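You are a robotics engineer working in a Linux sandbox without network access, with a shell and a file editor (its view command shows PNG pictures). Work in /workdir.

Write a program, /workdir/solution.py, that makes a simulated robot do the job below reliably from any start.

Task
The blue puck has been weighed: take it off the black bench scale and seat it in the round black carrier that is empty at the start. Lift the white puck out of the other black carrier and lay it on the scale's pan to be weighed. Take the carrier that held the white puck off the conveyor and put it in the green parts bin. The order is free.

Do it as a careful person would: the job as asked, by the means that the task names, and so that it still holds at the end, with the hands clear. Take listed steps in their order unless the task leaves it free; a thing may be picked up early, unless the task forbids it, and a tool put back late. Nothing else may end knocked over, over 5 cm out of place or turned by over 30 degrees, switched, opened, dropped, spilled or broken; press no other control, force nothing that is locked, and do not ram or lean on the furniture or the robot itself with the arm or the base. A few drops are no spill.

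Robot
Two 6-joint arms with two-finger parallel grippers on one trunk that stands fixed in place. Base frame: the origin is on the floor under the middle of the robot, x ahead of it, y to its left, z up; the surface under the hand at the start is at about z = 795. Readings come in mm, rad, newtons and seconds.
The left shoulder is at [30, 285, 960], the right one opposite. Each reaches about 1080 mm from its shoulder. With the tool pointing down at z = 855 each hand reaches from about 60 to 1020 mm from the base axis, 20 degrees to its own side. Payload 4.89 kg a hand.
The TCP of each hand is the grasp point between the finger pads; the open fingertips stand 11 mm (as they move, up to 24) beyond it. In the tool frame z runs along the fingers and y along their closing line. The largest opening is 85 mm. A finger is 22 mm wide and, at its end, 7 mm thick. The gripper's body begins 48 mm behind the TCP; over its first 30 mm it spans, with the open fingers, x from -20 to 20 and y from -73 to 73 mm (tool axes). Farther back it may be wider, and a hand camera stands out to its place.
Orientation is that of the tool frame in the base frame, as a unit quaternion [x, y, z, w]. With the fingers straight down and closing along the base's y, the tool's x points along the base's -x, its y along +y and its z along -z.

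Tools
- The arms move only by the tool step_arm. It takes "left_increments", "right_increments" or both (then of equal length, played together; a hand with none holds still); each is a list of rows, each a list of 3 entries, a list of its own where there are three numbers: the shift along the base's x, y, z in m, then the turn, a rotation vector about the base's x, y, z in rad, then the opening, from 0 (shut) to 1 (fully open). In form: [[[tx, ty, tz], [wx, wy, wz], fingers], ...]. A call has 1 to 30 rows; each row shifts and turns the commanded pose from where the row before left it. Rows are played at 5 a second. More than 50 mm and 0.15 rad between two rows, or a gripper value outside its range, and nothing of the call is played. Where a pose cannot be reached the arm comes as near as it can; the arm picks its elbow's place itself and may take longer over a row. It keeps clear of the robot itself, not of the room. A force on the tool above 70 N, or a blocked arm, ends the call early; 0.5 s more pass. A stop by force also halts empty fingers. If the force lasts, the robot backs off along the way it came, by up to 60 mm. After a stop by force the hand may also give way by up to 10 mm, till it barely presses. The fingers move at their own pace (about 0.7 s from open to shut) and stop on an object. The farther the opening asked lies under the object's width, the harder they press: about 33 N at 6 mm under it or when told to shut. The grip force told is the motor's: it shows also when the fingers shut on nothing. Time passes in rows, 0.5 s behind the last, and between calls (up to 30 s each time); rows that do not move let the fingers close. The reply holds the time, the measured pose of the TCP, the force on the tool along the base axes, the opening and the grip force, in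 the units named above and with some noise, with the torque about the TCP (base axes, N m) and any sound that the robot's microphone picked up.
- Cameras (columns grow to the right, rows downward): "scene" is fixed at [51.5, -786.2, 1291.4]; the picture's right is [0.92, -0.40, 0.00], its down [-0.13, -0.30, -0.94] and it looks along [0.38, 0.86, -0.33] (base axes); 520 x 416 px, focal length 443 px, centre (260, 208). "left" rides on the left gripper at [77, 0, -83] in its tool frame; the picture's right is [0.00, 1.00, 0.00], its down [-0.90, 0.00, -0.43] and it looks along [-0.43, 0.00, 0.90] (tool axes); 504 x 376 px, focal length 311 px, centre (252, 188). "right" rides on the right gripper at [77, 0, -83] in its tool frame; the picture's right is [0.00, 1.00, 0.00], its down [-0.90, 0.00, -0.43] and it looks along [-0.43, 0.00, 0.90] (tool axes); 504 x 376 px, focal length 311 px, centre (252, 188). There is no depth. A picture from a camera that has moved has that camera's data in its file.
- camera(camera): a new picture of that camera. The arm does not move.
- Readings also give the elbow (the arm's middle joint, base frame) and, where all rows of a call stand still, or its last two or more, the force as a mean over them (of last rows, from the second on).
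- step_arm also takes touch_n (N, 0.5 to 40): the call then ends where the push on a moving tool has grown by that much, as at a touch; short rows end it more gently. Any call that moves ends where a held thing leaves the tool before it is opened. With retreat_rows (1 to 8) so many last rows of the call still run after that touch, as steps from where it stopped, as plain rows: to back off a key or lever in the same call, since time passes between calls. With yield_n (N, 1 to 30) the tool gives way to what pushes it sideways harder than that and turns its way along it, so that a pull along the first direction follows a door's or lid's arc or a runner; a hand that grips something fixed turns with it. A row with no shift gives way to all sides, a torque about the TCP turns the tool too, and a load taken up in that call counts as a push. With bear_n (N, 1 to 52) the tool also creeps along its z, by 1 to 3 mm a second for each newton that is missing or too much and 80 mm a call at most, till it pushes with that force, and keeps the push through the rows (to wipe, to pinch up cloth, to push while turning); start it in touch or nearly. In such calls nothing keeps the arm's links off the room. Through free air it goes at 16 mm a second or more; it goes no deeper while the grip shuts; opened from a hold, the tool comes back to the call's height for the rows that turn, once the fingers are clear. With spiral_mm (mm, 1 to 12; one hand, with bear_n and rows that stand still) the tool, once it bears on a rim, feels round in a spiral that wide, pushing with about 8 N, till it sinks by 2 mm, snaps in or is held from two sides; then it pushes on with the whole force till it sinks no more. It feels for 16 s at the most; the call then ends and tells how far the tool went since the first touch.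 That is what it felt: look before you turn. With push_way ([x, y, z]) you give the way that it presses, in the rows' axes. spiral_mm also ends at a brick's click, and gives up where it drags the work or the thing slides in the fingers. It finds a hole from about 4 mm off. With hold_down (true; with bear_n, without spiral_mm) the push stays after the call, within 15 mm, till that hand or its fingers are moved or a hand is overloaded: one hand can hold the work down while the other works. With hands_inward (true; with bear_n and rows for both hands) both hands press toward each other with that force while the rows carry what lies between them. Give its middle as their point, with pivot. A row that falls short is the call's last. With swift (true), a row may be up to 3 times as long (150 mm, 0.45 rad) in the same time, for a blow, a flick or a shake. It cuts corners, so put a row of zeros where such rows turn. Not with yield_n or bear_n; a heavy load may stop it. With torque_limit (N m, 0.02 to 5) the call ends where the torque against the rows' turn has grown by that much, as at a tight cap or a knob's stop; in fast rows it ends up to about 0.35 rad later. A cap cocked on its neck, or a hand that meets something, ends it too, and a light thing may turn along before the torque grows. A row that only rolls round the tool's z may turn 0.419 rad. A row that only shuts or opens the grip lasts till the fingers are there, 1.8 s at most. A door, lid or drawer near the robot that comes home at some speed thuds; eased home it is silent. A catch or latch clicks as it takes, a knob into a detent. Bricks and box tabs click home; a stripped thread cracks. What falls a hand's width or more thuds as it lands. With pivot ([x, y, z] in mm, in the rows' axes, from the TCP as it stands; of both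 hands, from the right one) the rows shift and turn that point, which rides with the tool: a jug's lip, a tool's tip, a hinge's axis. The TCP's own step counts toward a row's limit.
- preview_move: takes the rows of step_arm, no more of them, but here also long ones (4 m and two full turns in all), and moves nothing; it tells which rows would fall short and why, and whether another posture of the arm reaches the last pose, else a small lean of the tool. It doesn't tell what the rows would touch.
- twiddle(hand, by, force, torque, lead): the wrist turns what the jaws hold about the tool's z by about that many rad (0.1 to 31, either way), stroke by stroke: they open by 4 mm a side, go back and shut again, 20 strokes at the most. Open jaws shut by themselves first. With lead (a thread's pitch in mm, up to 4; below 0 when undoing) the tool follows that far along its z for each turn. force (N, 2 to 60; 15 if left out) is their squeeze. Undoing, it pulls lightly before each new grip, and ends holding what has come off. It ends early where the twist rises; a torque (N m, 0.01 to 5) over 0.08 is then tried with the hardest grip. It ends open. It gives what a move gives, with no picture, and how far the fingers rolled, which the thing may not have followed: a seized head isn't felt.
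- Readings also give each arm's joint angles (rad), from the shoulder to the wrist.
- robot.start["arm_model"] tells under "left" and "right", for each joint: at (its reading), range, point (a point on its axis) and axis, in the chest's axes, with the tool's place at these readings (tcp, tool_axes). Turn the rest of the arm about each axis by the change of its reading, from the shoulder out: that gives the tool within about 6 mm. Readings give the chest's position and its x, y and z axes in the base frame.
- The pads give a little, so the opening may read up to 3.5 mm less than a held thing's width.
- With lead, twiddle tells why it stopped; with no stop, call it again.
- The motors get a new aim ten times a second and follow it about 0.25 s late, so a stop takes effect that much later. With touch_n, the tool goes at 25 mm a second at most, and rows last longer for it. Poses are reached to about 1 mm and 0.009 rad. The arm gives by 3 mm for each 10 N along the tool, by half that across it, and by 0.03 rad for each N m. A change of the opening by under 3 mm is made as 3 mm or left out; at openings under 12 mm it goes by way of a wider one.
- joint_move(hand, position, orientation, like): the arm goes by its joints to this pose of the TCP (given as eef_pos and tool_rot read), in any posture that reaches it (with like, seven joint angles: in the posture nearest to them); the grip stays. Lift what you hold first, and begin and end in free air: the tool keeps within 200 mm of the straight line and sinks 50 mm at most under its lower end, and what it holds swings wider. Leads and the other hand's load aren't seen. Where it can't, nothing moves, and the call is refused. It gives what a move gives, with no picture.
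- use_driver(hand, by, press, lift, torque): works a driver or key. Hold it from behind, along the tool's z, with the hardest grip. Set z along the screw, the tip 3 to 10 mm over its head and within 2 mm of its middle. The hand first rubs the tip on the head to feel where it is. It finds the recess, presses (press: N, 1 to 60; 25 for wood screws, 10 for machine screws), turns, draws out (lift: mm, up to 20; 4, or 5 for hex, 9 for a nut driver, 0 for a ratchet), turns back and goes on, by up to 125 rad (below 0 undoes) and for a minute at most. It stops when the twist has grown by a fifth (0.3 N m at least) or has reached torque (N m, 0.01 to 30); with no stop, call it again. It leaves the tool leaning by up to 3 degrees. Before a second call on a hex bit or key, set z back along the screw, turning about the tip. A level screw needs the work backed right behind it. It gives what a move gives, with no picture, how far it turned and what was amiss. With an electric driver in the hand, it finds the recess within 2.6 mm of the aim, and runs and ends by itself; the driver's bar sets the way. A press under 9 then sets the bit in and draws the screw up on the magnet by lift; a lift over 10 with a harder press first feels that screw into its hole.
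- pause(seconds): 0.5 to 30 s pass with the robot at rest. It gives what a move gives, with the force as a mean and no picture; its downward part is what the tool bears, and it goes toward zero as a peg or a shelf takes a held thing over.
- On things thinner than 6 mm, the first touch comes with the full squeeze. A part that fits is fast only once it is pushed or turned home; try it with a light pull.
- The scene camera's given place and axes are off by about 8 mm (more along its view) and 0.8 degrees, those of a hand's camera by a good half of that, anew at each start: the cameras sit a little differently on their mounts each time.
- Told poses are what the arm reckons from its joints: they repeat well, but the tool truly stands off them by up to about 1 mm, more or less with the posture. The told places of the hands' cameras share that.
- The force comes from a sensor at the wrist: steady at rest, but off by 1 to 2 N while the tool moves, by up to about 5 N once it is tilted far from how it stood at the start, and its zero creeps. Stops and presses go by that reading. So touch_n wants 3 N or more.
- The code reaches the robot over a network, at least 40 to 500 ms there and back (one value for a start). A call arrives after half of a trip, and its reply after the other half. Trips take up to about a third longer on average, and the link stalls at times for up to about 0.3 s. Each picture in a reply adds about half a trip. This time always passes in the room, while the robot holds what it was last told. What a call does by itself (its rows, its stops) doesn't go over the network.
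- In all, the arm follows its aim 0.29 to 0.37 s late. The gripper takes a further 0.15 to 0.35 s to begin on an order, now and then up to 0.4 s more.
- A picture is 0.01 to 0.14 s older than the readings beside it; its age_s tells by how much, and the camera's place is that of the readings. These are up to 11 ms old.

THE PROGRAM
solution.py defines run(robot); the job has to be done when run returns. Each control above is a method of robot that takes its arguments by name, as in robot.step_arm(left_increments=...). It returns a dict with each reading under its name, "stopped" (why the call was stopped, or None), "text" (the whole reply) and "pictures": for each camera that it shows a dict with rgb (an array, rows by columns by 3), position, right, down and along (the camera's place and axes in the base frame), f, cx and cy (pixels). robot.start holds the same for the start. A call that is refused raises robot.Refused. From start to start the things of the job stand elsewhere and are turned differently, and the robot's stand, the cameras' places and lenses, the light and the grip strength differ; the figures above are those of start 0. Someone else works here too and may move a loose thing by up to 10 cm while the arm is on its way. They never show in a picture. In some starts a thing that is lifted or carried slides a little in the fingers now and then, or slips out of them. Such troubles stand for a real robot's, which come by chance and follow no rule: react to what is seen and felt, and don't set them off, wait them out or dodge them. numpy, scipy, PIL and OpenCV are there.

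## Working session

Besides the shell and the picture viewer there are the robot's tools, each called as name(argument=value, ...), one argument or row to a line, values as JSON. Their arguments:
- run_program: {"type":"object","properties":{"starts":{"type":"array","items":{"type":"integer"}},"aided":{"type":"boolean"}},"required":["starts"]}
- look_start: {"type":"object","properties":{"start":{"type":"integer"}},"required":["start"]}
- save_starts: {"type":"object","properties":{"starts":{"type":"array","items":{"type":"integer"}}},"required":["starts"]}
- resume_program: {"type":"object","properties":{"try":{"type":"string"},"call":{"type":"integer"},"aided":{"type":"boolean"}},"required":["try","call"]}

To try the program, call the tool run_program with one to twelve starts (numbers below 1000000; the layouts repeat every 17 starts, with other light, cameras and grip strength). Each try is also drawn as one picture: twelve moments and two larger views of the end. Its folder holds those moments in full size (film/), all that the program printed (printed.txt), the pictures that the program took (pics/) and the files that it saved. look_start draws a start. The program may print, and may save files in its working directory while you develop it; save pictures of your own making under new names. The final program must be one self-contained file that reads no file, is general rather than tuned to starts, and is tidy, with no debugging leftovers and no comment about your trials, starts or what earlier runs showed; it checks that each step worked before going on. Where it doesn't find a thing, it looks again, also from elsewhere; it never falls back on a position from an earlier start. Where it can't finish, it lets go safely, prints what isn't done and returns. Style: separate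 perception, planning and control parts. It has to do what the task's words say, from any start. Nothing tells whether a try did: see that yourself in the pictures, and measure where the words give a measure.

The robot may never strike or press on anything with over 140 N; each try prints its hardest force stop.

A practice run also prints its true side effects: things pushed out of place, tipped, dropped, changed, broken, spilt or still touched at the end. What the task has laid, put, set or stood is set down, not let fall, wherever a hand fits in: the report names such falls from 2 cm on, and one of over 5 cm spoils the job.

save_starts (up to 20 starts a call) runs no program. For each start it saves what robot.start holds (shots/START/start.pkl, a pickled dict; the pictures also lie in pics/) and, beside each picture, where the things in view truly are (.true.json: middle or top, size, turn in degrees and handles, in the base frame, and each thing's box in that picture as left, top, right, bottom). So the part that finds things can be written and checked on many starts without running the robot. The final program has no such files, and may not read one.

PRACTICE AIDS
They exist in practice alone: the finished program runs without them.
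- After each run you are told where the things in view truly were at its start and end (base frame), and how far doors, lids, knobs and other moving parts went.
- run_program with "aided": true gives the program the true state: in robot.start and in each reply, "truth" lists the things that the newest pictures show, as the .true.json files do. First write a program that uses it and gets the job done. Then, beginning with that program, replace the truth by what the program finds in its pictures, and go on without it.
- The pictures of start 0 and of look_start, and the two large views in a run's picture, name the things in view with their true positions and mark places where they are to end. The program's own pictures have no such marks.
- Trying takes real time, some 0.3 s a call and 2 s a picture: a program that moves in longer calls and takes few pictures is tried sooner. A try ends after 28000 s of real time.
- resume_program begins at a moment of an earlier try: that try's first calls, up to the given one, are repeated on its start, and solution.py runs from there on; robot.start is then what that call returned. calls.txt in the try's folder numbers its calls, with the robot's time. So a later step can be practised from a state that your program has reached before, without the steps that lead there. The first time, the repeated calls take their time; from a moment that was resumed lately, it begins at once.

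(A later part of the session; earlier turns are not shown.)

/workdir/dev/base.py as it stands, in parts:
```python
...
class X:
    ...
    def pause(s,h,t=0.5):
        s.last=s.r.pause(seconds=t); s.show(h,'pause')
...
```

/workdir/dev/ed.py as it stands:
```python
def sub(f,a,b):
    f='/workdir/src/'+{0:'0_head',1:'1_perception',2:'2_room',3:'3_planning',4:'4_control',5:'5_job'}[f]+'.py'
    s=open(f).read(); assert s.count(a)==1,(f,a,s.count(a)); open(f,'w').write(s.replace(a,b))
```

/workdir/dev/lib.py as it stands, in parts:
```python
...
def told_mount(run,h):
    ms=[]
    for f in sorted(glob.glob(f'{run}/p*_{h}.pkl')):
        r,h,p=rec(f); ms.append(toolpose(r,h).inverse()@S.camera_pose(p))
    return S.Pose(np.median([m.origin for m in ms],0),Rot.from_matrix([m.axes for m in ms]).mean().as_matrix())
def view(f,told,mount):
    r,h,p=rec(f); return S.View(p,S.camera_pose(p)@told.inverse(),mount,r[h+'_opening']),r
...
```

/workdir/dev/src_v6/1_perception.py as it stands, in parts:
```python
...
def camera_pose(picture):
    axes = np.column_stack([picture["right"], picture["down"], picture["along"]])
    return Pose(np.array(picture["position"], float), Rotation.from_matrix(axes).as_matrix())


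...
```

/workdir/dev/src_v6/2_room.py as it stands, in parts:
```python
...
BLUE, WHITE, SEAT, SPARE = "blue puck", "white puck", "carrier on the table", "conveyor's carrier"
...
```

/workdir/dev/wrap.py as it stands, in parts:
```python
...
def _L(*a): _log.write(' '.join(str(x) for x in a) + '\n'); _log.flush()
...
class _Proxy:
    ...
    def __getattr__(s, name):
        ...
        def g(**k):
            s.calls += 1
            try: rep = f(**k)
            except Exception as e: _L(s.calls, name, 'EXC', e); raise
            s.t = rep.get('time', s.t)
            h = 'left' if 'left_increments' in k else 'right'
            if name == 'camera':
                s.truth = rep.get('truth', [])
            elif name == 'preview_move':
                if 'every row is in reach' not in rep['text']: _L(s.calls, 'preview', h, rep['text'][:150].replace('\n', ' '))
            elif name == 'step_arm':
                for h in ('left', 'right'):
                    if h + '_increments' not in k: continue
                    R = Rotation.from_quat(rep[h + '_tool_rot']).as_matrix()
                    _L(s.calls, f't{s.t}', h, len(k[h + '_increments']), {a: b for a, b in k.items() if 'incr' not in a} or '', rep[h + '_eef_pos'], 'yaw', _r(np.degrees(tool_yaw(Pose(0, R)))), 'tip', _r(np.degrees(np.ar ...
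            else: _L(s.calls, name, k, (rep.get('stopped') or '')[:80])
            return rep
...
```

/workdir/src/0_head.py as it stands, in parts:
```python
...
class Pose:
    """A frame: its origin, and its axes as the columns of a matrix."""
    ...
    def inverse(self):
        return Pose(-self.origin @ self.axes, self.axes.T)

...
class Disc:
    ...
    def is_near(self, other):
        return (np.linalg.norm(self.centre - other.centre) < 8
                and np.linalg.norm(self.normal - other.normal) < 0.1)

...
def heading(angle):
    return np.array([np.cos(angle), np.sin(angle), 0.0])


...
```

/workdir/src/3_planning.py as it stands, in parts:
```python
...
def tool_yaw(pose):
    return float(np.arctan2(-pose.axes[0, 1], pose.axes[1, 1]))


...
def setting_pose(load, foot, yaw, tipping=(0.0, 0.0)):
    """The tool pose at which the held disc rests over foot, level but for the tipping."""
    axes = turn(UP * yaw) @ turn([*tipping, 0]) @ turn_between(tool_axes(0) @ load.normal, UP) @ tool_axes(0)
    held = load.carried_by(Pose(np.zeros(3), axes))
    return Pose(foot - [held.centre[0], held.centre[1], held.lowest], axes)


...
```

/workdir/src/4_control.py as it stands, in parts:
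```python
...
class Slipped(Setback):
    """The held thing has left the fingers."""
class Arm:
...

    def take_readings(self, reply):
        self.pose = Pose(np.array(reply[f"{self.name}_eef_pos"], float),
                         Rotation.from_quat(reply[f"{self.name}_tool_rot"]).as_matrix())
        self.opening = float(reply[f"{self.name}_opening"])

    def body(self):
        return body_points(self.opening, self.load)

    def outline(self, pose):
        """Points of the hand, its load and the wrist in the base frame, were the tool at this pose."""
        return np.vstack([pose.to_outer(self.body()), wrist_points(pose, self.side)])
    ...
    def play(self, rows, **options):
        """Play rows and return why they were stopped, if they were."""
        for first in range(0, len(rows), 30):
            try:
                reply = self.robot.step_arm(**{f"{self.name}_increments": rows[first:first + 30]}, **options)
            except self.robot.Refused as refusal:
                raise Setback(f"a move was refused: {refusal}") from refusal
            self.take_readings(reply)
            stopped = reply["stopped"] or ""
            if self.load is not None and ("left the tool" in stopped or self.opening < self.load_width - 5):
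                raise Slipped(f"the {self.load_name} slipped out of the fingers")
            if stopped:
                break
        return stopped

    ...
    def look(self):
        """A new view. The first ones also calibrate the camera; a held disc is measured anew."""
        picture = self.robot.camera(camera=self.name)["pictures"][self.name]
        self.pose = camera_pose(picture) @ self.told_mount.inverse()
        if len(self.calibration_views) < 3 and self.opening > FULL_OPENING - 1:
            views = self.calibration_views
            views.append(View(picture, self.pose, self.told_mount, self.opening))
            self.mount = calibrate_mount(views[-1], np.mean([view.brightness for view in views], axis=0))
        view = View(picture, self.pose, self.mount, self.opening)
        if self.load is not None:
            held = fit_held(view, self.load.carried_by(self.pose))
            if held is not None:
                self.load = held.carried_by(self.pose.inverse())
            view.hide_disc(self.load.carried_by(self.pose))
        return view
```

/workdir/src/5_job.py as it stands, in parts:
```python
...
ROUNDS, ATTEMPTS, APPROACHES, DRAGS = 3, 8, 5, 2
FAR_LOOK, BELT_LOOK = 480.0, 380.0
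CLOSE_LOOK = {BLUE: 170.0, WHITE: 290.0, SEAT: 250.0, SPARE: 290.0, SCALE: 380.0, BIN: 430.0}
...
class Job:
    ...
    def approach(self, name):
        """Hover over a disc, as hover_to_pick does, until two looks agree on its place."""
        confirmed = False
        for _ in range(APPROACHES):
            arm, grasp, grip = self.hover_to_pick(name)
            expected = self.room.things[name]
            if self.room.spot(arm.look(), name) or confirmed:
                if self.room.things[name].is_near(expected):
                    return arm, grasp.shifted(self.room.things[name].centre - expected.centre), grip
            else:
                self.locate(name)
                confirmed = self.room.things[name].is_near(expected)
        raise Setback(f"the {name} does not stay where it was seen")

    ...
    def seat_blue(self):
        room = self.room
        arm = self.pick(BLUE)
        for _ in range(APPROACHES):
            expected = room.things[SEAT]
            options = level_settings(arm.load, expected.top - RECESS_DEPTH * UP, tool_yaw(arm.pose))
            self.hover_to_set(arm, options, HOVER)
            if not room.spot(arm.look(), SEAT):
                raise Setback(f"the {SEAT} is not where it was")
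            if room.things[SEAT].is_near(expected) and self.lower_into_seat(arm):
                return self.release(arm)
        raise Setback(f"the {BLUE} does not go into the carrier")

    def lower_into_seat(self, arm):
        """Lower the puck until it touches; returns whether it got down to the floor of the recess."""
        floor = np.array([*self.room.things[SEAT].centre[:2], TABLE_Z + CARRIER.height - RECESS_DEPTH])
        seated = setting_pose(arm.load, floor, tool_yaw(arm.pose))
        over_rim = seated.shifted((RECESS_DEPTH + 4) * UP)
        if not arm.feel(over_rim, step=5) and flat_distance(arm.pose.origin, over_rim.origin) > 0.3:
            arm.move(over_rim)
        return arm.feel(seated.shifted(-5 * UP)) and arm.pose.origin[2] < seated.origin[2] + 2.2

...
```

```bash
cd /workdir; sed -n 20,76p runs/031_start64/log.txt | cut -c1-190; echo; sed -n 80,135p runs/031_start63/log.txt | cut -c1-190; echo; grep -A14 -m1 "PIC.*held" runs/031_start71/log.txt | cut -c1-190
```

```text
   spot white puck [896.3, 213.5, 962.9] tilt 0 sup 1.00 0.0s
21 t23.9 left 14  [565.2, 273.1, 1213.1] yaw -90 tip 29 F [0.2, -0.4, -1.6] o 85.1 
23 t27.6 right 14  [649.3, -210.8, 966.5] yaw 0 tip 0 F [0.1, -0.8, 1.0] o 85.1 
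24 PIC 5 right [649.6, -210.6, 966.4]  | 
   spot carrier on the table [639.7, -208.0, 801.5] tilt 0 sup 1.00 0.0s
26 t29.9 right 5  [617.7, -38.4, 917.1] yaw 0 tip 0 F [0.2, -1.1, 0.9] o 85.1 
27 PIC 6 right [617.6, -38.1, 917.2]  | 
   spot blue puck [587.6, -34.8, 823.3] tilt 0 sup 0.97 0.0s
29 t31.6 right 2  [588.0, -36.0, 869.0] yaw 0 tip 0 F [0.3, -0.7, 0.4] o 85.1 
30 PIC 7 right [588.2, -35.8, 869.0]  | 
   spot blue puck [588.3, -34.8, 822.3] tilt 0 sup 1.00 0.0s
31 t32.8 right 1  [587.6, -35.1, 866.9] yaw 0 tip 0 F [0.4, -0.6, 0.8] o 85.1 
32 t36.0 right 12 {'touch_n': 4.0} [588.5, -35.2, 833.6] yaw 0 tip 0 F [-0.5, -0.8, 0.7] o 85.1 
33 t37.9 right 1  [588.5, -35.2, 834.1] yaw 0 tip 0 F [-0.2, -1.0, 1.3] o 76.0 
34 t39.1 right 2  [588.7, -35.1, 854.0] yaw 0 tip 0 F [0.3, -0.8, -1.3] o 76.0 
36 t42.6 right 9  [636.2, -190.6, 853.7] yaw 0 tip 0 F [-0.9, -0.5, 1.0] o 32.0 stopped in row 7 (right hand): the held thing left the tool; the commanded pose 
PRINT Setback: the blue puck slipped out of the fingers.
37 t44.8 right 1  [636.1, -190.5, 853.7] yaw 0 tip 0 F [-0.7, -0.7, 1.0] o 84.8 
38 pause {'seconds': 1.0} 
40 t47.9 right 3  [652.5, -210.0, 967.1] yaw 0 tip 0 F [-0.1, -0.9, 0.2] o 84.8 
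41 PIC 8 right [652.8, -209.7, 967.1]  | 
   spot carrier on the table [643.9, -237.8, 801.5] tilt 0 sup 0.89 0.5s
43 t49.9 right 2  [667.9, -192.4, 893.9] yaw 0 tip 0 F [-0.3, -0.6, 0.7] o 84.8 
44 PIC 9 right [668.3, -192.4, 893.8]  | 
   spot blue puck [621.9, -153.5, 814.1] tilt 14 sup 1.00 0.2s
46 t53.0 right 8  [622.2, -164.2, 860.8] yaw -46 tip 8 F [0.1, -1.1, 1.2] o 84.8 
47 PIC 10 right [623.7, -163.5, 861.1]  | 
   spot blue puck [623.6, -153.2, 813.0] tilt 13 sup 0.96 0.1s
48 t54.2 right 1  [621.3, -163.7, 858.9] yaw -46 tip 8 F [-0.4, -1.0, 1.5] o 84.8 
49 t57.3 right 12 {'touch_n': 4.0} [623.1, -154.8, 826.5] yaw -46 tip 9 F [-0.2, -1.1, 1.1] o 84.8 
50 t59.3 right 1  [623.1, -154.9, 826.7] yaw -46 tip 9 F [-0.3, -1.1, 1.0] o 76.0 
51 t60.6 right 2  [622.4, -154.6, 846.6] yaw -46 tip 9 F [-0.2, -0.8, 0.2] o 65.3 stopped in row 2 (right hand): the held thing left the tool; the commanded pose 
PRINT Setback: the blue puck slipped out of the fingers.
52 t62.4 right 1  [622.7, -154.5, 846.6] yaw -46 tip 9 F [-0.4, -1.2, 0.6] o 85.1 
53 pause {'seconds': 1.0} 
55 t66.5 right 8  [656.4, -240.0, 966.2] yaw 0 tip 0 F [-0.4, -0.3, 0.2] o 85.1 
56 PIC 11 right [656.7, -239.8, 966.6]  | 
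   spot carrier on the table [644.6, -241.9, 801.5] tilt 0 sup 0.85 0.0s
58 t68.3 right 3  [654.9, -154.9, 895.0] yaw 0 tip 0 F [0.1, -0.4, 0.6] o 85.1 
59 PIC 12 right [655.4, -154.7, 895.1]  | 
   spot blue puck [630.8, -154.4, 813.4] tilt 13 sup 0.94 0.0s
61 t71.8 right 11  [632.7, -167.1, 859.2] yaw -60 tip 27 F [0.8, 0.1, 0.4] o 85.1 
62 PIC 13 right [633.9, -166.7, 859.9]  | 
   spot blue puck [632.1, -154.0, 813.0] tilt 12 sup 1.00 0.0s
63 t73.0 right 1  [632.4, -165.7, 858.3] yaw -60 tip 27 F [0.5, 0.1, 0.8] o 85.1 
64 t76.1 right 12 {'touch_n': 4.0} [633.2, -159.6, 825.7] yaw -61 tip 27 F [0.9, -0.3, 0.7] o 85.1 
65 t78.3 right 1  [633.2, -159.6, 825.9] yaw -61 tip 27 F [0.6, -0.3, 0.8] o 76.0 
66 t79.5 right 2  [633.0, -159.3, 846.3] yaw -61 tip 27 F [0.6, -0.1, -0.9] o 76.0 
68 t82.5 right 5  [645.5, -244.9, 859.9] yaw -61 tip 16 F [0.1, 0.3, -0.6] o 76.0 
69 PIC 14 right [647.0, -244.5, 860.7] held [-1.3, 0.3, 14.9] tilt 16 sup 0.93 | 
   spot carrier on the table [646.3, -241.6, 801.5] tilt 0 sup 1.00 0.0s
70 t84.5 right 5 {'touch_n': 4.0} [646.8, -244.3, 835.4] yaw -61 tip 16 F [0.7, -0.1, -0.2] o 76.0 
71 t85.4 right 1  [646.6, -244.5, 836.0] yaw -61 tip 17 F [0.8, 0.2, -0.6] o 76.0 
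72 t87.1 right 5 {'touch_n': 4.0} [648.2, -244.3, 826.5] yaw -61 tip 16 F [0.6, -0.1, 0.8] o 76.0 stopped in row 5 (right hand): the force on the tool changed by as much as was a
73 t88.5 right 1  [648.2, -244.4, 826.5] yaw -61 tip 16 F [0.4, -0.2, 1.1] o 85.1 
74 t90.0 right 4  [647.6, -244.4, 860.8] yaw -61 tip 16 F [0.4, 0.0, -0.1] o 85.1 
76 t92.9 right 10  [658.6, -243.6, 966.9] yaw 0 tip 0 F [0.0, -0.3, 0.1] o 85.1 

81 t95.9 left 1  [894.1, 112.8, 1010.1] yaw 0 tip 12 F [0.5, -0.2, -0.5] o 85.1 
82 t99.2 left 12 {'touch_n': 4.0} [894.3, 113.0, 975.0] yaw 0 tip 12 F [1.1, -0.3, 0.0] o 85.1 
83 t101.6 left 1  [894.3, 112.9, 975.4] yaw 0 tip 12 F [0.9, -0.3, 0.2] o 75.9 
84 t102.9 left 2  [894.4, 113.2, 995.5] yaw 0 tip 12 F [1.1, 0.1, -2.0] o 75.9 
86 t106.8 left 24  [737.9, 66.9, 987.4] yaw 0 tip 12 F [0.6, -0.1, -0.1] o 0.0 stopped in row 9 (left hand): the held thing left the tool; the commanded pose i
PRINT Setback: the white puck slipped out of the fingers.
87 t108.9 left 1  [738.1, 66.7, 987.4] yaw 0 tip 12 F [1.2, -0.4, -0.2] o 84.8 
88 pause {'seconds': 1.0} 
90 t112.3 left 2  [743.4, 61.0, 1016.5] yaw 0 tip 0 F [0.3, 0.1, 0.1] o 84.8 
91 t113.4 left 1  [743.3, 61.0, 1017.0] yaw 0 tip 0 F [0.7, 0.0, 0.3] o 84.8 
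92 PIC 16 left [743.3, 60.9, 1016.7]  | 
   spot white puck [784.5, 78.5, 803.1] tilt 0 sup 0.94 1.1s
94 t116.7 left 2  [786.9, 72.4, 1015.3] yaw 0 tip 0 F [0.3, 0.1, -0.4] o 84.8 
95 PIC 17 left [787.3, 72.3, 1014.8]  | 
   spot white puck [783.5, 78.7, 804.9] tilt 0 sup 0.97 0.0s
96 t120.5 left 1  [787.0, 72.1, 1015.0] yaw 0 tip 0 F [0.1, 0.1, 0.3] o 0.0 
98 t123.2 left 8  [762.4, 75.6, 875.3] yaw 15 tip 30 F [1.2, -0.2, -0.6] o 0.0 
99 t127.1 left 15 {'touch_n': 4.0} [762.8, 75.4, 839.7] yaw 15 tip 30 F [1.5, -0.2, -0.3] o 0.0 stopped in row 15 (left hand): the force on the tool changed by as much as was a
100 t131.4 left 17 {'bear_n': 8.0, 'push_way': [-0.0, -0.0, -1.0]} [646.6, 58.5, 821.1] yaw 15 tip 31 F [6.6, 0.3, 7.8] o 0.0 
101 t132.5 left 1  [644.3, 58.6, 849.4] yaw 15 tip 30 F [1.0, -0.9, -1.3] o 0.0 
103 t135.1 left 7  [670.0, 56.3, 1017.8] yaw 0 tip 0 F [0.7, 0.0, 0.0] o 0.0 
104 t137.2 left 1  [670.3, 56.2, 1017.6] yaw 0 tip 0 F [0.9, 0.5, -0.2] o 84.8 
105 PIC 18 left [670.5, 56.0, 1017.4]  | 
   spot white puck [764.0, 71.1, 805.8] tilt 0 sup 0.93 1.2s
107 t140.5 left 3  [766.2, 65.1, 1018.3] yaw 0 tip 0 F [0.2, 0.6, -0.3] o 84.8 
108 PIC 19 left [766.2, 65.0, 1017.6]  | 
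   spot white puck [765.0, 71.6, 805.1] tilt 0 sup 0.99 0.0s
110 t143.9 left 8  [760.7, 71.2, 854.1] yaw 0 tip 30 F [0.4, -0.9, -0.6] o 84.8 
111 PIC 20 left [761.5, 71.1, 854.0]  | 
   spot white puck [765.9, 72.0, 804.7] tilt 0 sup 0.94 0.0s
112 t145.4 left 1  [761.3, 71.8, 854.1] yaw 0 tip 30 F [1.1, -0.9, -0.3] o 84.8 
113 t148.7 left 12 {'touch_n': 4.0} [760.9, 72.5, 818.9] yaw 0 tip 30 F [0.9, -0.6, -0.9] o 84.8 
114 t150.9 left 1  [760.8, 72.6, 819.1] yaw 0 tip 30 F [0.9, 0.1, -0.6] o 75.9 
115 t152.2 left 2  [761.2, 72.6, 838.6] yaw 0 tip 30 F [1.2, -0.4, -2.0] o 75.9 
117 t159.3 left 22  [583.9, -134.9, 856.8] yaw 0 tip 30 F [1.5, -0.4, -1.9] o 75.6 
118 PIC 21 right [565.9, -448.9, 1214.8]  | 
   spot scale [566.5, -136.9, 795.0] yaw -0.1 0.7s
119 PIC 22 left [584.7, -134.4, 856.9] held [7.1, -0.8, 3.1] tilt 44 sup 0.71 | 
120 t163.0 left 8 {'touch_n': 4.0} [586.8, -134.9, 845.6] yaw 0 tip 35 F [0.8, -0.4, -2.3] o 75.6 stopped in row 5 (left hand): the force on the tool changed by as much as was as
PRINT Setback: the white puck did not come to rest where it should.
122 t168.4 left 11  [394.8, -136.2, 832.7] yaw 0 tip 44 F [1.2, -1.3, -2.6] o 75.6 
123 t170.2 left 7 {'touch_n': 4.0} [395.0, -136.6, 819.0] yaw 0 tip 44 F [1.0, -0.4, -2.1] o 75.6 stopped in row 5 (left hand): the force on the tool changed by as much as was as
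124 t171.7 left 1  [394.4, -136.2, 819.9] yaw 0 tip 44 F [1.0, -0.3, -0.9] o 84.8 
125 t173.4 left 4  [394.4, -136.0, 853.6] yaw 0 tip 44 F [0.9, -0.7, -1.5] o 84.8 
127 t176.2 left 8  [394.7, -144.2, 1024.6] yaw 0 tip 0 F [-0.2, 0.1, 0.6] o 84.8 
128 PIC 23 left [394.9, -144.3, 1024.7]  | 
   spot white puck [400.0, -136.8, 805.0] tilt 0 sup 0.97 0.0s
130 t178.5 left 4  [546.0, -142.8, 1102.7] yaw 0 tip 0 F [0.6, 0.3, 0.0] o 84.8 
131 PIC 24 left [546.5, -142.6, 1102.3]  | 
   spot scale [568.9, -135.9, 795.0] yaw -0.1 0.3s
133 t181.9 left 7  [400.5, -137.5, 851.3] yaw 0 tip 0 F [0.4, 0.3, 0.5] o 84.8 
134 PIC 25 left [400.4, -137.4, 851.1]  | 
   spot white puck [400.9, -136.2, 804.3] tilt 0 sup 0.97 0.0s
135 t183.4 left 1  [400.9, -136.4, 849.1] yaw 0 tip 0 F [0.2, 0.1, 0.4] o 84.8 
136 t186.8 left 12 {'touch_n': 4.0} [400.9, -136.6, 816.0] yaw 0 tip 0 F [-0.3, 0.3, 0.7] o 84.8 
137 t188.9 left 1  [400.9, -136.6, 816.2] yaw 0 tip 0 F [-0.4, 0.7, 0.5] o 75.6 

37 PIC 8 right [485.5, -318.1, 858.7] held [0.5, 0.2, 11.2] tilt 1 sup 0.94 | 
   spot carrier on the table [484.5, -319.4, 801.5] tilt 0 sup 0.92 0.0s
38 t47.8 right 6 {'touch_n': 4.0} [484.6, -319.8, 832.6] yaw 0 tip 1 F [0.0, 0.5, -1.0] o 75.9 
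39 t48.9 right 1  [484.6, -319.9, 832.7] yaw 0 tip 1 F [-0.3, 0.4, -0.8] o 75.9 
40 t50.4 right 5 {'touch_n': 4.0} [486.7, -319.6, 828.8] yaw 0 tip 1 F [-0.4, 0.1, 0.0] o 75.9 stopped in row 4 (right hand): the force on the tool changed by as much as was a
42 t53.8 right 5  [483.4, -319.5, 858.0] yaw 0 tip 0 F [0.4, 0.3, -1.7] o 75.9 
43 PIC 9 right [483.5, -319.6, 858.0] held [0.6, 0.2, 10.9] tilt 1 sup 0.91 | 
   spot carrier on the table [484.8, -319.4, 801.5] tilt 0 sup 0.89 0.0s
44 t56.3 right 6 {'touch_n': 4.0} [486.0, -319.5, 831.9] yaw 0 tip 0 F [-0.3, 0.3, -1.1] o 75.9 
45 t57.4 right 1  [485.1, -320.2, 832.5] yaw 0 tip 1 F [0.3, 0.3, -1.2] o 75.9 
46 t59.2 right 5 {'touch_n': 4.0} [485.6, -319.6, 824.0] yaw 0 tip 1 F [0.1, 0.0, 0.4] o 75.9 stopped in row 5 (right hand): the force on the tool changed by as much as was a
47 t60.7 right 1  [485.6, -319.6, 824.0] yaw 0 tip 1 F [-0.7, 0.2, 0.3] o 84.8 
48 t62.4 right 4  [485.4, -319.5, 858.1] yaw 0 tip 1 F [-0.2, 0.4, -0.7] o 84.8 
50 t64.3 right 3  [494.0, -315.0, 970.0] yaw 0 tip 0 F [-0.4, 0.7, -0.2] o 84.8 
51 PIC 10 right [493.7, -314.8, 971.0]  | 
```

```bash
cd /workdir/dev; python3 - <<'EOF'
from ed import sub
sub(4, '''    def take_readings(self, reply):
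        self.pose = Pose(np.array(reply[f"{self.name}_eef_pos"], float),
                         Rotation.from_quat(reply[f"{self.name}_tool_rot"]).as_matrix())
        self.opening = float(reply[f"{self.name}_opening"])
''', '''    def take_readings(self, reply):
        """Note pose and opening, and check that the load is still held; returns why the call stopped."""
        self.pose = Pose(np.array(reply[f"{self.name}_eef_pos"], float),
                         Rotation.from_quat(reply[f"{self.name}_tool_rot"]).as_matrix())
        self.opening = float(reply[f"{self.name}_opening"])
        stopped = reply["stopped"] or ""
        if self.load is not None and ("left the tool" in stopped or self.opening < self.load_width - 5):
            raise Slipped(f"the {self.load_name} slipped out of the fingers")
        return stopped
''')
sub(4, '''            self.take_readings(reply)
            stopped = reply["stopped"] or ""
            if self.load is not None and ("left the tool" in stopped or self.opening < self.load_width - 5):
                raise Slipped(f"the {self.load_name} slipped out of the fingers")
            if stopped:
''', '''            stopped = self.take_readings(reply)
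            if stopped:
''')
sub(4, '''        """A new view. The first ones also calibrate the camera; a held disc is measured anew."""
        picture = self.robot.camera(camera=self.name)["pictures"][self.name]
        self.pose = camera_pose(picture) @ self.told_mount.inverse()
''', '''        """A new view, taken at rest. The first ones calibrate the camera; a held disc is measured anew."""
        self.take_readings(self.robot.pause(seconds=0.5))
        picture = self.robot.camera(camera=self.name)["pictures"][self.name]
''')
sub(5, '''        for _ in range(APPROACHES):
            expected = room.things[SEAT]
''', '''        for nudge in SEAT_NUDGES:
            expected = room.things[SEAT]
''')
sub(5, "is_near(expected) and self.lower_into_seat(arm):", "is_near(expected) and self.lower_into_seat(arm, nudge):")
sub(5, "    def lower_into_seat(self, arm):", "    def lower_into_seat(self, arm, nudge):")
sub(5, "seated = setting_pose(arm.load, floor, tool_yaw(arm.pose))", "seated = setting_pose(arm.load, floor + nudge, tool_yaw(arm.pose))")
sub(5, '''FAR_LOOK, BELT_LOOK''', '''SEAT_NUDGES = [np.zeros(3)] * 3 + [2.2 * heading(angle) for angle in np.radians([0, 120, 240, 60, 180, 300])]
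FAR_LOOK, BELT_LOOK''')
s=open('wrap.py').read()
s=s.replace("            else: _L(s.calls, name, k,", "            elif k.get('seconds') != 0.5: _L(s.calls, name, k,")
open('wrap.py','w').write(s)
EOF
cd ..; grep -n "conveyor's carrier\|white puck" runs/037_start5/log.txt | head -5; awk '/spot white puck/{f=1} f' runs/037_start5/log.txt | head -150 | cut -c1-215 | sed 's/puck\[[0-9]*, -2[0-9]*, 804\] carrier\[[^]]*\]//'
```

```text
396:   spot white puck [793.1, 72.3, 807.3] tilt 0 sup 0.93 0.1s
406:   spot white puck [754.6, 86.2, 802.7] tilt 0 sup 0.93 1.4s
409:   spot white puck [752.0, 85.9, 805.9] tilt 0 sup 0.96 0.1s
412:   spot white puck [753.4, 85.6, 805.0] tilt 1 sup 0.89 0.1s
427:   spot white puck [585.9, -84.8, 824.2] tilt 0 sup 1.00 0.0s
   spot white puck [793.1, 72.3, 807.3] tilt 0 sup 0.93 0.1s
400 t692.8 left 14  [563.5, 213.1, 1216.8] yaw -90 tip 29 F [-0.8, -0.2, -0.9] o 85.0 
401 t697.3 left 1  [563.7, 213.1, 1216.7] yaw -90 tip 29 F [-0.7, 0.0, -1.3] o 0.0 
403 t701.8 left 18  [738.2, 72.6, 867.7] yaw 15 tip 42 F [1.5, -0.6, 0.8] o 0.0 
404 t705.8 left 15 {'touch_n': 4.0} [763.2, 79.5, 838.7] yaw 15 tip 42 F [1.4, -0.5, 2.4] o 0.0 stopped in row 15 (left hand): the force on the tool changed by as much as was a
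405 t710.5 left 20 {'bear_n': 8.0, 'push_way': [-0.0, -0.0, -1.0]} [635.2, 122.0, 820.7] yaw 15 tip 42 F [1.6, -1.3, 0.7] o 0.0 
406 t711.5 left 1  [612.9, 115.9, 846.6] yaw 15 tip 42 F [1.8, 0.2, 1.0] o 0.0 
408 t714.4 left 9  [678.7, 108.9, 1014.8] yaw 0 tip 0 F [-0.5, 0.2, -0.1] o 0.0 
409 t716.1 left 1  [678.6, 109.0, 1014.8] yaw 0 tip 0 F [-0.5, 0.1, 0.1] o 85.0 
410 PIC 67 left [678.7, 108.6, 1014.9]  |  puck[753, 86, 804]180 K[805, 208, 951]21 S[570, -85, 804] bin[473, 401, 857] K[689, -291, 801]
   spot white puck [754.6, 86.2, 802.7] tilt 0 sup 0.93 1.4s
412 t719.9 left 4  [675.8, 84.5, 997.3] yaw 0 tip 25 F [0.6, -0.1, 0.7] o 85.0 
413 PIC 68 left [676.3, 84.1, 997.4]  |  puck[753, 86, 804]180 K[805, 208, 951]21 S[570, -85, 804] bin[473, 401, 857] K[689, -291, 801]
   spot white puck [752.0, 85.9, 805.9] tilt 0 sup 0.96 0.1s
415 t722.5 left 5  [730.1, 80.7, 849.2] yaw 15 tip 32 F [1.2, -0.6, 1.4] o 85.0 
416 PIC 69 left [730.7, 80.6, 849.6]  |  puck[753, 86, 804]180 K[805, 208, 951]21 S[570, -85, 804] K[689, -291, 801] bin[473, 401, 857]
   spot white puck [753.4, 85.6, 805.0] tilt 1 sup 0.89 0.1s
417 t723.7 left 1  [730.5, 80.1, 847.9] yaw 15 tip 32 F [1.1, -0.9, 1.0] o 85.0 
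418 t726.9 left 12 {'touch_n': 4.0} [748.6, 84.7, 819.1] yaw 15 tip 32 F [1.4, -0.2, 1.1] o 85.0 
419 t728.9 left 1  [748.6, 84.7, 819.4] yaw 15 tip 32 F [1.1, -0.1, 1.7] o 76.0 
420 t730.1 left 2  [748.7, 84.9, 839.1] yaw 15 tip 32 F [0.9, -0.5, -0.3] o 76.0 
421 t731.4 left 2  [730.8, 84.4, 839.2] yaw 15 tip 32 F [0.8, -0.7, -0.2] o 76.0 
423 t738.7 left 20  [584.1, -85.7, 857.5] yaw 15 tip 31 F [0.4, -0.4, -0.3] o 76.0 
424 PIC 70 right [571.2, -383.3, 1207.5]  |  puck[588, -84, 842]179 K[805, 208, 951]21 S[570, -85, 804] K[689, -291, 801]
   spot scale [575.4, -85.2, 795.0] yaw -0.6 0.9s
425 PIC 71 left [584.7, -85.7, 857.9] held [2.2, -0.2, 16.4] tilt 31 sup 0.86 |  puck[588, -84, 843]179 K[805, 208, 951]21 S[570, -85, 804] K[689, -291, 801]
426 t741.9 left 6 {'touch_n': 4.0} [581.4, -86.4, 838.0] yaw 15 tip 31 F [1.0, -0.5, -0.3] o 76.0 stopped in row 6 (left hand): the force on the tool changed by as much as was as
427 t743.3 left 1  [581.5, -86.4, 838.0] yaw 15 tip 31 F [1.1, -0.4, 1.2] o 84.6 
428 t744.9 left 4  [581.7, -86.3, 871.7] yaw 15 tip 31 F [0.6, -1.1, 0.9] o 84.6 
430 t747.2 left 6  [594.6, -85.6, 1033.8] yaw 0 tip 0 F [-0.5, -0.6, 0.4] o 84.6 
431 PIC 72 left [595.0, -86.0, 1033.8]  |  puck[586, -85, 822]180 K[805, 208, 951]21 S[570, -85, 804] K[689, -291, 801]
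   spot white puck [585.9, -84.8, 824.2] tilt 0 sup 1.00 0.0s
433 t748.7 left 2  [559.9, -87.5, 1101.1] yaw 0 tip 0 F [-0.9, -0.6, -0.2] o 84.6 
434 PIC 73 left [559.8, -87.7, 1101.5]  |  puck[586, -85, 822]180 K[805, 208, 951]21 S[570, -85, 804] K[689, -291, 801]
   spot scale [570.0, -85.1, 795.0] yaw 0.3 0.4s
435 preview left left hand would fall short: row 5 (row 5: joint 3 at its end (1 is at the shoulder); short by 11.0 mm and 0.0 rad; no clear posture reaches the last p
437 t752.1 left 8  [765.2, 199.7, 1156.6] yaw 0 tip 12 F [-0.2, -0.5, 0.0] o 84.6 
438 PIC 74 left [765.9, 199.6, 1156.6]  |  puck[586, -85, 822]180 K[805, 208, 951]21 K[689, -291, 801]
   spot conveyor's carrier [805.7, 207.3, 952.1] tilt 21 sup 0.85 0.1s
439 t755.1 left 1  [765.0, 199.2, 1156.5] yaw 0 tip 12 F [-0.2, -0.7, 0.6] o 25.0 
441 t757.6 left 8  [814.6, 236.7, 1019.9] yaw -43 tip 20 F [-0.1, -0.8, 1.2] o 25.0 
442 PIC 75 left [814.9, 236.1, 1019.9]  |  puck[586, -85, 822]180 K[805, 208, 951]21 bin[473, 401, 857] K[689, -291, 801]
   spot conveyor's carrier [805.9, 206.5, 951.4] tilt 21 sup 0.75 0.1s
443 t758.8 left 1  [813.0, 236.0, 1019.2] yaw -43 tip 21 F [0.3, -0.8, 0.9] o 25.0 
444 t762.2 left 13 {'touch_n': 4.0} [827.5, 237.2, 982.9] yaw -43 tip 21 F [-0.2, -0.9, 1.4] o 25.0 
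445 t763.2 left 1  [827.4, 237.3, 983.0] yaw -43 tip 21 F [0.1, -0.6, 0.9] o 25.0 
446 t764.5 left 1  [827.4, 237.3, 983.0] yaw -43 tip 21 F [-0.3, -1.0, 0.7] o 0.0 
PRINT Setback: the fingers missed the conveyor's carrier.
447 t765.9 left 1  [827.4, 237.3, 983.1] yaw -43 tip 21 F [-0.6, -0.9, 0.6] o 14.0 
448 t766.9 left 1  [827.4, 237.1, 1002.9] yaw -43 tip 21 F [0.1, -1.1, 0.2] o 14.0 
449 preview left left hand would fall short: row 5 (row 5: joint 3 at its end (1 is at the shoulder); short by 12.0 mm and 0.0 rad; no clear posture reaches the last p
451 t769.6 left 8  [768.8, 205.0, 1155.9] yaw 0 tip 12 F [-0.5, -0.9, -0.1] o 14.0 
452 t771.6 left 1  [768.8, 204.8, 1156.4] yaw 0 tip 12 F [-0.2, -1.1, -0.3] o 85.0 
453 PIC 76 left [768.9, 204.5, 1156.5]  |  puck[586, -85, 822]180 K[809, 211, 952] K[689, -291, 801]
   spot conveyor's carrier [810.6, 211.1, 951.0] tilt 0 sup 0.82 0.1s
455 t776.1 left 16  [821.9, 170.1, 991.6] yaw 105 tip 0 F [-0.5, -0.7, 0.9] o 85.0 
456 PIC 77 left [821.5, 170.2, 991.4]  |  puck[586, -85, 822]180 K[809, 211, 952] S[570, -85, 804] K[689, -291, 801] bin[473, 401, 857]
   spot conveyor's carrier [808.5, 211.5, 951.8] tilt 0 sup 0.95 0.0s
457 t777.2 left 1  [819.8, 169.0, 991.8] yaw 105 tip 0 F [-0.6, -0.6, 0.9] o 85.0 
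458 t781.0 left 14 {'touch_n': 4.0} [819.9, 169.2, 956.0] yaw 105 tip 0 F [-1.5, -0.8, 1.8] o 85.0 stopped in row 14 (left hand): the force on the tool changed by as much as was a
459 t782.6 left 4  [817.4, 178.6, 956.2] yaw 105 tip 0 F [-0.4, -1.5, 0.6] o 85.0 
460 t784.8 left 1  [814.6, 177.8, 969.0] yaw 105 tip 0 F [-12.9, -0.7, 25.7] o 0.0 
PRINT Setback: the fingers missed the conveyor's carrier.
461 t787.1 left 1  [815.3, 177.9, 969.6] yaw 105 tip 0 F [-0.9, -0.2, 1.6] o 14.0 
462 t788.0 left 1  [817.6, 178.9, 975.6] yaw 105 tip 0 F [-1.2, -0.2, 0.1] o 14.0 
463 preview left left hand would fall short: row 7 (row 7: joint 3 at its end (1 is at the shoulder); short by 20.0 mm and 0.0 rad; no clear posture reaches the last p
465 t792.5 left 17  [773.9, 209.5, 1157.4] yaw 0 tip 12 F [-0.3, -1.1, 0.4] o 14.0 
466 t794.3 left 1  [774.3, 209.0, 1157.0] yaw 0 tip 12 F [-0.3, -0.6, 0.8] o 84.6 
467 PIC 78 left [774.7, 208.9, 1156.8]  |  puck[586, -85, 822]180 K[762, 229, 840]60 K[689, -291, 801]
   spot conveyor's carrier None 1.5s
468 preview left left hand would fall short: row 2, 3, 4 (row 2: joint 3 at its end (1 is at the shoulder); short by 71.0 mm and 0.087 rad; no clear posture reaches th
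470 t798.1 left 5  [687.5, 209.6, 1326.2] yaw 0 tip 12 F [-0.4, -0.9, 0.1] o 84.6 
471 PIC 79 left [687.9, 209.8, 1326.9]  |  puck[586, -85, 822]180 K[762, 229, 840]60 K[689, -291, 801]
   spot conveyor's carrier None 1.4s
472 preview left left hand would fall short: row 2, 3, 4 (row 2: joint 3 at its end (1 is at the shoulder); short by 63.0 mm and 0.087 rad; no clear posture reaches th
474 t801.4 left 3  [754.5, 157.4, 1223.0] yaw 0 tip 12 F [-0.6, -0.7, 0.6] o 84.6 
475 PIC 80 left [755.3, 157.4, 1222.5]  |  puck[586, -85, 822]180 K[762, 229, 840]60 K[689, -291, 801]
   spot conveyor's carrier None 2.1s
476 preview left left hand would fall short: row 2, 3, 4 (row 2: joint 3 at its end (1 is at the shoulder); short by 10.0 mm and 0.017 rad; no clear posture reaches th
478 t805.9 left 6  [753.5, 417.9, 1224.9] yaw 0 tip 12 F [0.1, -0.3, 0.7] o 84.6 
479 PIC 81 left [754.1, 418.2, 1224.8]  |  puck[586, -85, 822]180 K[762, 229, 840]60 K[689, -291, 801]
   spot conveyor's carrier None 1.5s
481 t810.5 left 10  [578.2, 48.2, 1179.5] yaw 0 tip 0 F [-0.9, -0.4, 0.3] o 84.6 
482 PIC 82 left [578.8, 47.4, 1179.5]  |  puck[586, -85, 822]180 K[762, 229, 840]60 S[570, -85, 804] K[689, -291, 801]
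   spot conveyor's carrier [766.8, 230.4, 836.3] tilt 23 sup 0.83 1.4s
484 t814.2 left 6  [687.8, 227.2, 1027.9] yaw 0 tip 25 F [0.2, -1.1, 0.8] o 84.6 
485 PIC 83 left [688.5, 227.3, 1027.6]  |  puck[586, -85, 822]180 K[762, 229, 840]60 bin[473, 401, 857] S[570, -85, 804] K[689, -291, 801]
   spot conveyor's carrier [764.2, 230.2, 842.3] tilt 24 sup 0.72 0.1s
487 t817.0 left 8  [456.1, 372.2, 1191.8] yaw 0 tip 0 F [-0.3, -0.8, 0.1] o 84.6 
488 PIC 84 left [456.2, 372.2, 1191.9]  |  puck[586, -85, 822]180 K[762, 229, 840]60 bin[473, 401, 857] K[689, -291, 801]
   spot bin [476.6, 402.0, 795.0] yaw 90.3 0.3s
489 t820.0 left 1  [455.7, 372.2, 1191.6] yaw 0 tip 0 F [-0.2, -0.7, 0.7] o 25.4 
491 t823.1 left 11  [720.8, 202.7, 894.8] yaw -29 tip 24 F [0.8, -1.3, 0.6] o 25.4 
492 PIC 85 left [721.2, 202.4, 894.8]  |  puck[586, -85, 822]180 K[762, 229, 840]60 bin[473, 401, 857] S[570, -85, 804] K[689, -291, 801]
   spot conveyor's carrier [763.6, 234.2, 841.0] tilt 57 sup 0.82 0.1s
493 t826.2 right 1  [571.0, -383.0, 1207.9] yaw 90 tip 29 F [-0.6, -0.4, 0.9] o 25.7 
495 t829.1 left 10  [566.7, 218.3, 1218.7] yaw -90 tip 29 F [-0.5, -1.2, -1.3] o 25.4 
496 t834.0 left 1  [566.8, 218.0, 1218.3] yaw -90 tip 29 F [-0.2, -0.4, -0.7] o 0.0 
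497 t835.6 right 1  [571.0, -383.0, 1207.9] yaw 90 tip 29 F [-0.7, -0.6, 1.0] o 0.0 
498 t837.5 left 1  [566.8, 218.0, 1218.3] yaw -90 tip 29 F [-0.9, -0.6, -1.0] o 85.0 
499 t839.3 right 1  [571.0, -383.0, 1207.9] yaw 90 tip 29 F [-0.8, -0.4, 1.1] o 85.0 
500 t844.8 left 1  [566.8, 218.0, 1218.4] yaw -90 tip 29 F [-0.5, -0.2, -1.0] o 0.0 
501 t846.8 right 1  [571.0, -383.0, 1207.9] yaw 90 tip 29 F [-0.7, -0.4, 1.2] o 0.0 
PRINT Setback: no hand can get at the conveyor's carrier.
503 t850.5 right 14  [702.9, -293.1, 959.9] yaw 0 tip 0 F [-0.2, 0.1, 0.0] o 0.0 
504 t852.5 right 1  [702.8, -293.2, 959.7] yaw 0 tip 0 F [-0.1, 0.1, -0.4] o 85.0 
505 PIC 86 right [701.2, -295.5, 959.4]  |  K[762, 229, 840]60 K[689, -291, 801] S[570, -85, 804]
   spot carrier on the table [687.1, -295.2, 801.5] tilt 0 sup 1.00 0.0s
507 t854.2 right 3  [601.0, -285.2, 887.9] yaw 0 tip 0 F [0.0, 0.3, -0.2] o 85.0 
508 PIC 87 right [599.4, -287.3, 887.7]  |  K[762, 229, 840]60 K[689, -291, 801] S[570, -85, 804]
   spot blue puck [564.5, -288.6, 803.0] tilt 0 sup 1.00 0.0s
510 t856.2 right 2  [566.7, -286.4, 848.7] yaw 0 tip 0 F [0.0, 0.4, 0.0] o 85.0 
511 PIC 88 right [565.2, -288.4, 848.0]  |  K[762, 229, 840]60 K[689, -291, 801] S[570, -85, 804] bin[473, 401, 857]
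   spot blue puck [565.0, -288.5, 802.4] tilt 0 sup 0.97 0.0s
512 t857.4 right 1  [566.6, -286.4, 848.6] yaw 0 tip 0 F [-0.2, 0.3, -0.3] o 85.0 
513 t860.6 right 12 {'touch_n': 4.0} [565.4, -288.5, 814.1] yaw 0 tip 0 F [-0.4, 0.1, -0.4] o 85.0 
514 t862.6 right 1  [565.2, -288.7, 814.5] yaw 0 tip 0 F [-0.2, 0.6, -0.6] o 75.7 
515 t863.8 right 2  [565.1, -288.9, 833.5] yaw 0 tip 0 F [-0.3, 0.0, -1.7] o 75.7 
517 t868.7 right 9  [687.6, -295.4, 858.6] yaw 0 tip 0 F [-0.4, 0.2, -2.1] o 75.7 
518 PIC 89 right [686.0, -297.6, 858.3] held [-1.0, -0.1, 10.7] tilt 0 sup 0.89 | puck[688, -295, 849] carrier[689, -291, 803] K[762, 229, 840]60 K[689, -291, 801] S[570, -85, 804]
   spot carrier on the table [687.2, -294.2, 801.5] tilt 0 sup 1.00 0.0s
519 t871.3 right 6 {'touch_n': 4.0} [688.0, -291.5, 833.6] yaw 0 tip 0 F [-0.6, 0.3, -1.5] o 75.7 
520 t872.2 right 1  [685.6, -294.3, 831.5] yaw 0 tip 0 F [-0.1, 0.2, -1.7] o 75.7 
521 t873.7 right 5 {'touch_n': 4.0} [685.8, -294.4, 827.4] yaw 0 tip 0 F [-0.3, 0.4, 1.0] o 75.7 stopped in row 4 (right hand): the force on the tool changed by as much as was a
523 t878.4 right 5  [686.1, -294.0, 857.4] yaw 0 tip 0 F [-0.4, 0.1, -1.7] o 75.7 
524 PIC 90 right [684.6, -296.1, 857.0] held [-1.0, -0.2, 10.7] tilt 0 sup 0.91 | puck[687, -294, 847] carrier[689, -291, 803] K[762, 229, 840]60 K[689, -291, 801] S[570, -85, 804]
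   spot carrier on the table [687.2, -294.1, 801.5] tilt 0 sup 1.00 0.0s
525 t880.4 right 5 {'touch_n': 4.0} [687.9, -292.5, 832.3] yaw 0 tip 0 F [-0.1, -0.1, -1.3] o 75.7 
526 t881.3 right 1  [685.9, -293.6, 831.7] yaw 0 tip 0 F [-0.1, 0.0, -1.5] o 75.7 
527 t882.7 right 5 {'touch_n': 4.0} [686.5, -294.1, 827.4] yaw 0 tip 0 F [-0.3, 0.3, 0.8] o 75.7 stopped in row 4 (right hand): the force on the tool changed by as much as was a
529 t887.2 right 5  [686.1, -293.1, 857.2] yaw 0 tip 0 F [0.0, 0.2, -1.9] o 75.7 
530 PIC 91 right [684.5, -295.4, 856.7] held [-1.1, -0.1, 10.7] tilt 0 sup 0.92 | puck[687, -293, 847] carrier[689, -291, 803] K[762, 229, 840]60 K[689, -291, 801] S[570, -85, 804]
   spot carrier on the table [687.2, -294.1, 801.5] tilt 0 sup 1.00 0.0s
531 t889.2 right 5 {'touch_n': 4.0} [687.5, -292.2, 832.8] yaw 0 tip 0 F [0.0, 0.0, -1.6] o 75.7 
532 t890.1 right 1  [686.1, -293.8, 832.2] yaw 0 tip 0 F [0.2, 0.3, -1.9] o 75.7 
533 t891.5 right 5 {'touch_n': 4.0} [686.2, -294.0, 827.3] yaw 0 tip 0 F [0.1, 0.1, 0.2] o 75.7 stopped in row 4 (right hand): the force on the tool changed by as much as was a
535 t896.1 right 5  [686.2, -293.7, 857.3] yaw 0 tip 0 F [-0.2, 0.0, -2.2] o 75.7 
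536 PIC 92 right [684.5, -295.9, 856.9] held [-1.0, -0.2, 10.7] tilt 0 sup 0.92 | puck[687, -293, 847] carrier[689, -291, 803] K[762, 229, 840]60 K[689, -291, 801] S[570, -85, 804]
   spot carrier on the table [687.1, -294.1, 801.5] tilt 0 sup 1.00 0.1s
537 t898.2 right 5 {'touch_n': 4.0} [688.0, -292.1, 832.9] yaw 0 tip 0 F [-0.1, 0.2, -1.4] o 75.7 
538 t899.2 right 1  [685.8, -293.1, 832.7] yaw 0 tip 0 F [-0.2, 0.2, -1.4] o 75.7 
539 t900.5 right 5 {'touch_n': 4.0} [686.7, -293.7, 827.3] yaw 0 tip 0 F [-0.3, 0.8, 0.6] o 75.7 stopped in row 4 (right hand): the force on the tool changed by as much as was a
541 t904.6 right 5  [685.5, -294.2, 857.3] yaw 0 tip 0 F [0.3, 0.2, -1.9] o 75.7 
542 PIC 93 right [683.4, -296.2, 857.0] held [-1.1, -0.2, 10.8] tilt 0 sup 0.91 | puck[686, -294, 847] carrier[689, -291, 803] K[762, 229, 840]60 K[689, -291, 801] S[570, -85, 804]
   spot carrier on the table [686.8, -294.1, 801.5] tilt 0 sup 1.00 0.1s
543 t906.7 right 5 {'touch_n': 4.0} [687.9, -291.2, 833.1] yaw 0 tip 0 F [0.0, 0.1, -1.4] o 75.7 
544 t907.6 right 1  [686.0, -293.9, 832.2] yaw 0 tip 0 F [-0.1, 0.3, -1.2] o 75.7 
545 t909.0 right 5 {'touch_n': 4.0} [686.5, -294.0, 827.4] yaw 0 tip 0 F [-0.4, 0.3, 0.4] o 75.7 stopped in row 4 (right hand): the force on the tool changed by as much as was a
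PRINT Setback: the blue puck does not go into the carrier.
547 t915.3 right 8  [563.7, -285.8, 835.5] yaw 0 tip 0 F [-0.2, 0.4, -1.4] o 75.7 
```

```bash
cd /workdir; grep -n "bin\[" runs/037_start5/log.txt | sed 's/|.*bin/ bin/' | cut -c1-90 | awk '{k=$0; sub(/.*bin/,"",k); k=substr(k,1,12); if(k!=p) {print prev; print $0}; p=k; prev=$0}'; sed -n 386,396p runs/037_start5/log.txt | cut -c1-200; grep PRINT runs/028_start49/log.txt | head -8
```

```text
7:9 PIC 1 right [623.2, -83.1, 906.9]   bin[485, 375, 857]
395:398 PIC 66 left [700.2, 78.6, 994.3]   bin[485, 375, 857] K[689, -291, 801]
405:410 PIC 67 left [678.7, 108.6, 1014.9]   bin[473, 401, 857] K[689, -291, 801]
387 t676.6 right 4  [565.6, -285.7, 848.5] yaw 0 tip 0 F [-0.1, -0.2, -0.2] o 85.0 
389 t678.4 right 4  [702.7, -292.5, 960.3] yaw 0 tip 0 F [-0.3, -0.5, -0.4] o 85.0 
390 PIC 64 right [700.9, -295.0, 959.8]  | puck[566, -286, 804] carrier[689, -291, 803] puck[800, 69, 804]180 K[805, 208, 951]21 K[689, -291, 801] S[570, -85, 804]
   spot carrier on the table [686.9, -295.1, 801.5] tilt 0 sup 1.00 0.0s
392 t680.2 right 3  [603.6, -282.7, 888.7] yaw 0 tip 0 F [-0.8, -0.3, 0.1] o 85.0 
393 PIC 65 right [602.1, -284.9, 888.4]  | puck[566, -286, 804] carrier[689, -291, 803] puck[800, 69, 804]180 K[805, 208, 951]21 K[689, -291, 801] S[570, -85, 804]
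   spot blue puck [564.6, -288.8, 803.1] tilt 0 sup 1.00 0.0s
395 t684.2 right 14  [571.0, -383.1, 1207.8] yaw 90 tip 29 F [-0.9, -0.1, 1.3] o 85.0 
397 t688.0 left 14  [699.5, 78.8, 994.3] yaw 0 tip 25 F [0.4, -0.5, 0.7] o 85.0 
398 PIC 66 left [700.2, 78.6, 994.3]  | puck[566, -286, 804] carrier[689, -291, 803] puck[800, 69, 804]180 K[805, 208, 951]21 S[570, -85, 804] bin[485, 375, 857] K[689, -291, 801]
   spot white puck [793.1, 72.3, 807.3] tilt 0 sup 0.93 0.1s
PRINT Setback: the conveyor's carrier slipped out of the fingers.
PRINT Setback: the fingers met something on their way down to the conveyor's carrier.
PRINT Setback: the fingers met something on their way down to the conveyor's carrier.
PRINT Setback: the fingers met something on their way down to the conveyor's carrier.
PRINT Setback: the fingers met something on their way down to the conveyor's carrier.
PRINT Setback: the fingers met something on their way down to the conveyor's carrier.
PRINT Setback: the fingers met something on their way down to the conveyor's carrier.
PRINT Setback: the fingers met something on their way down to the conveyor's carrier.
```

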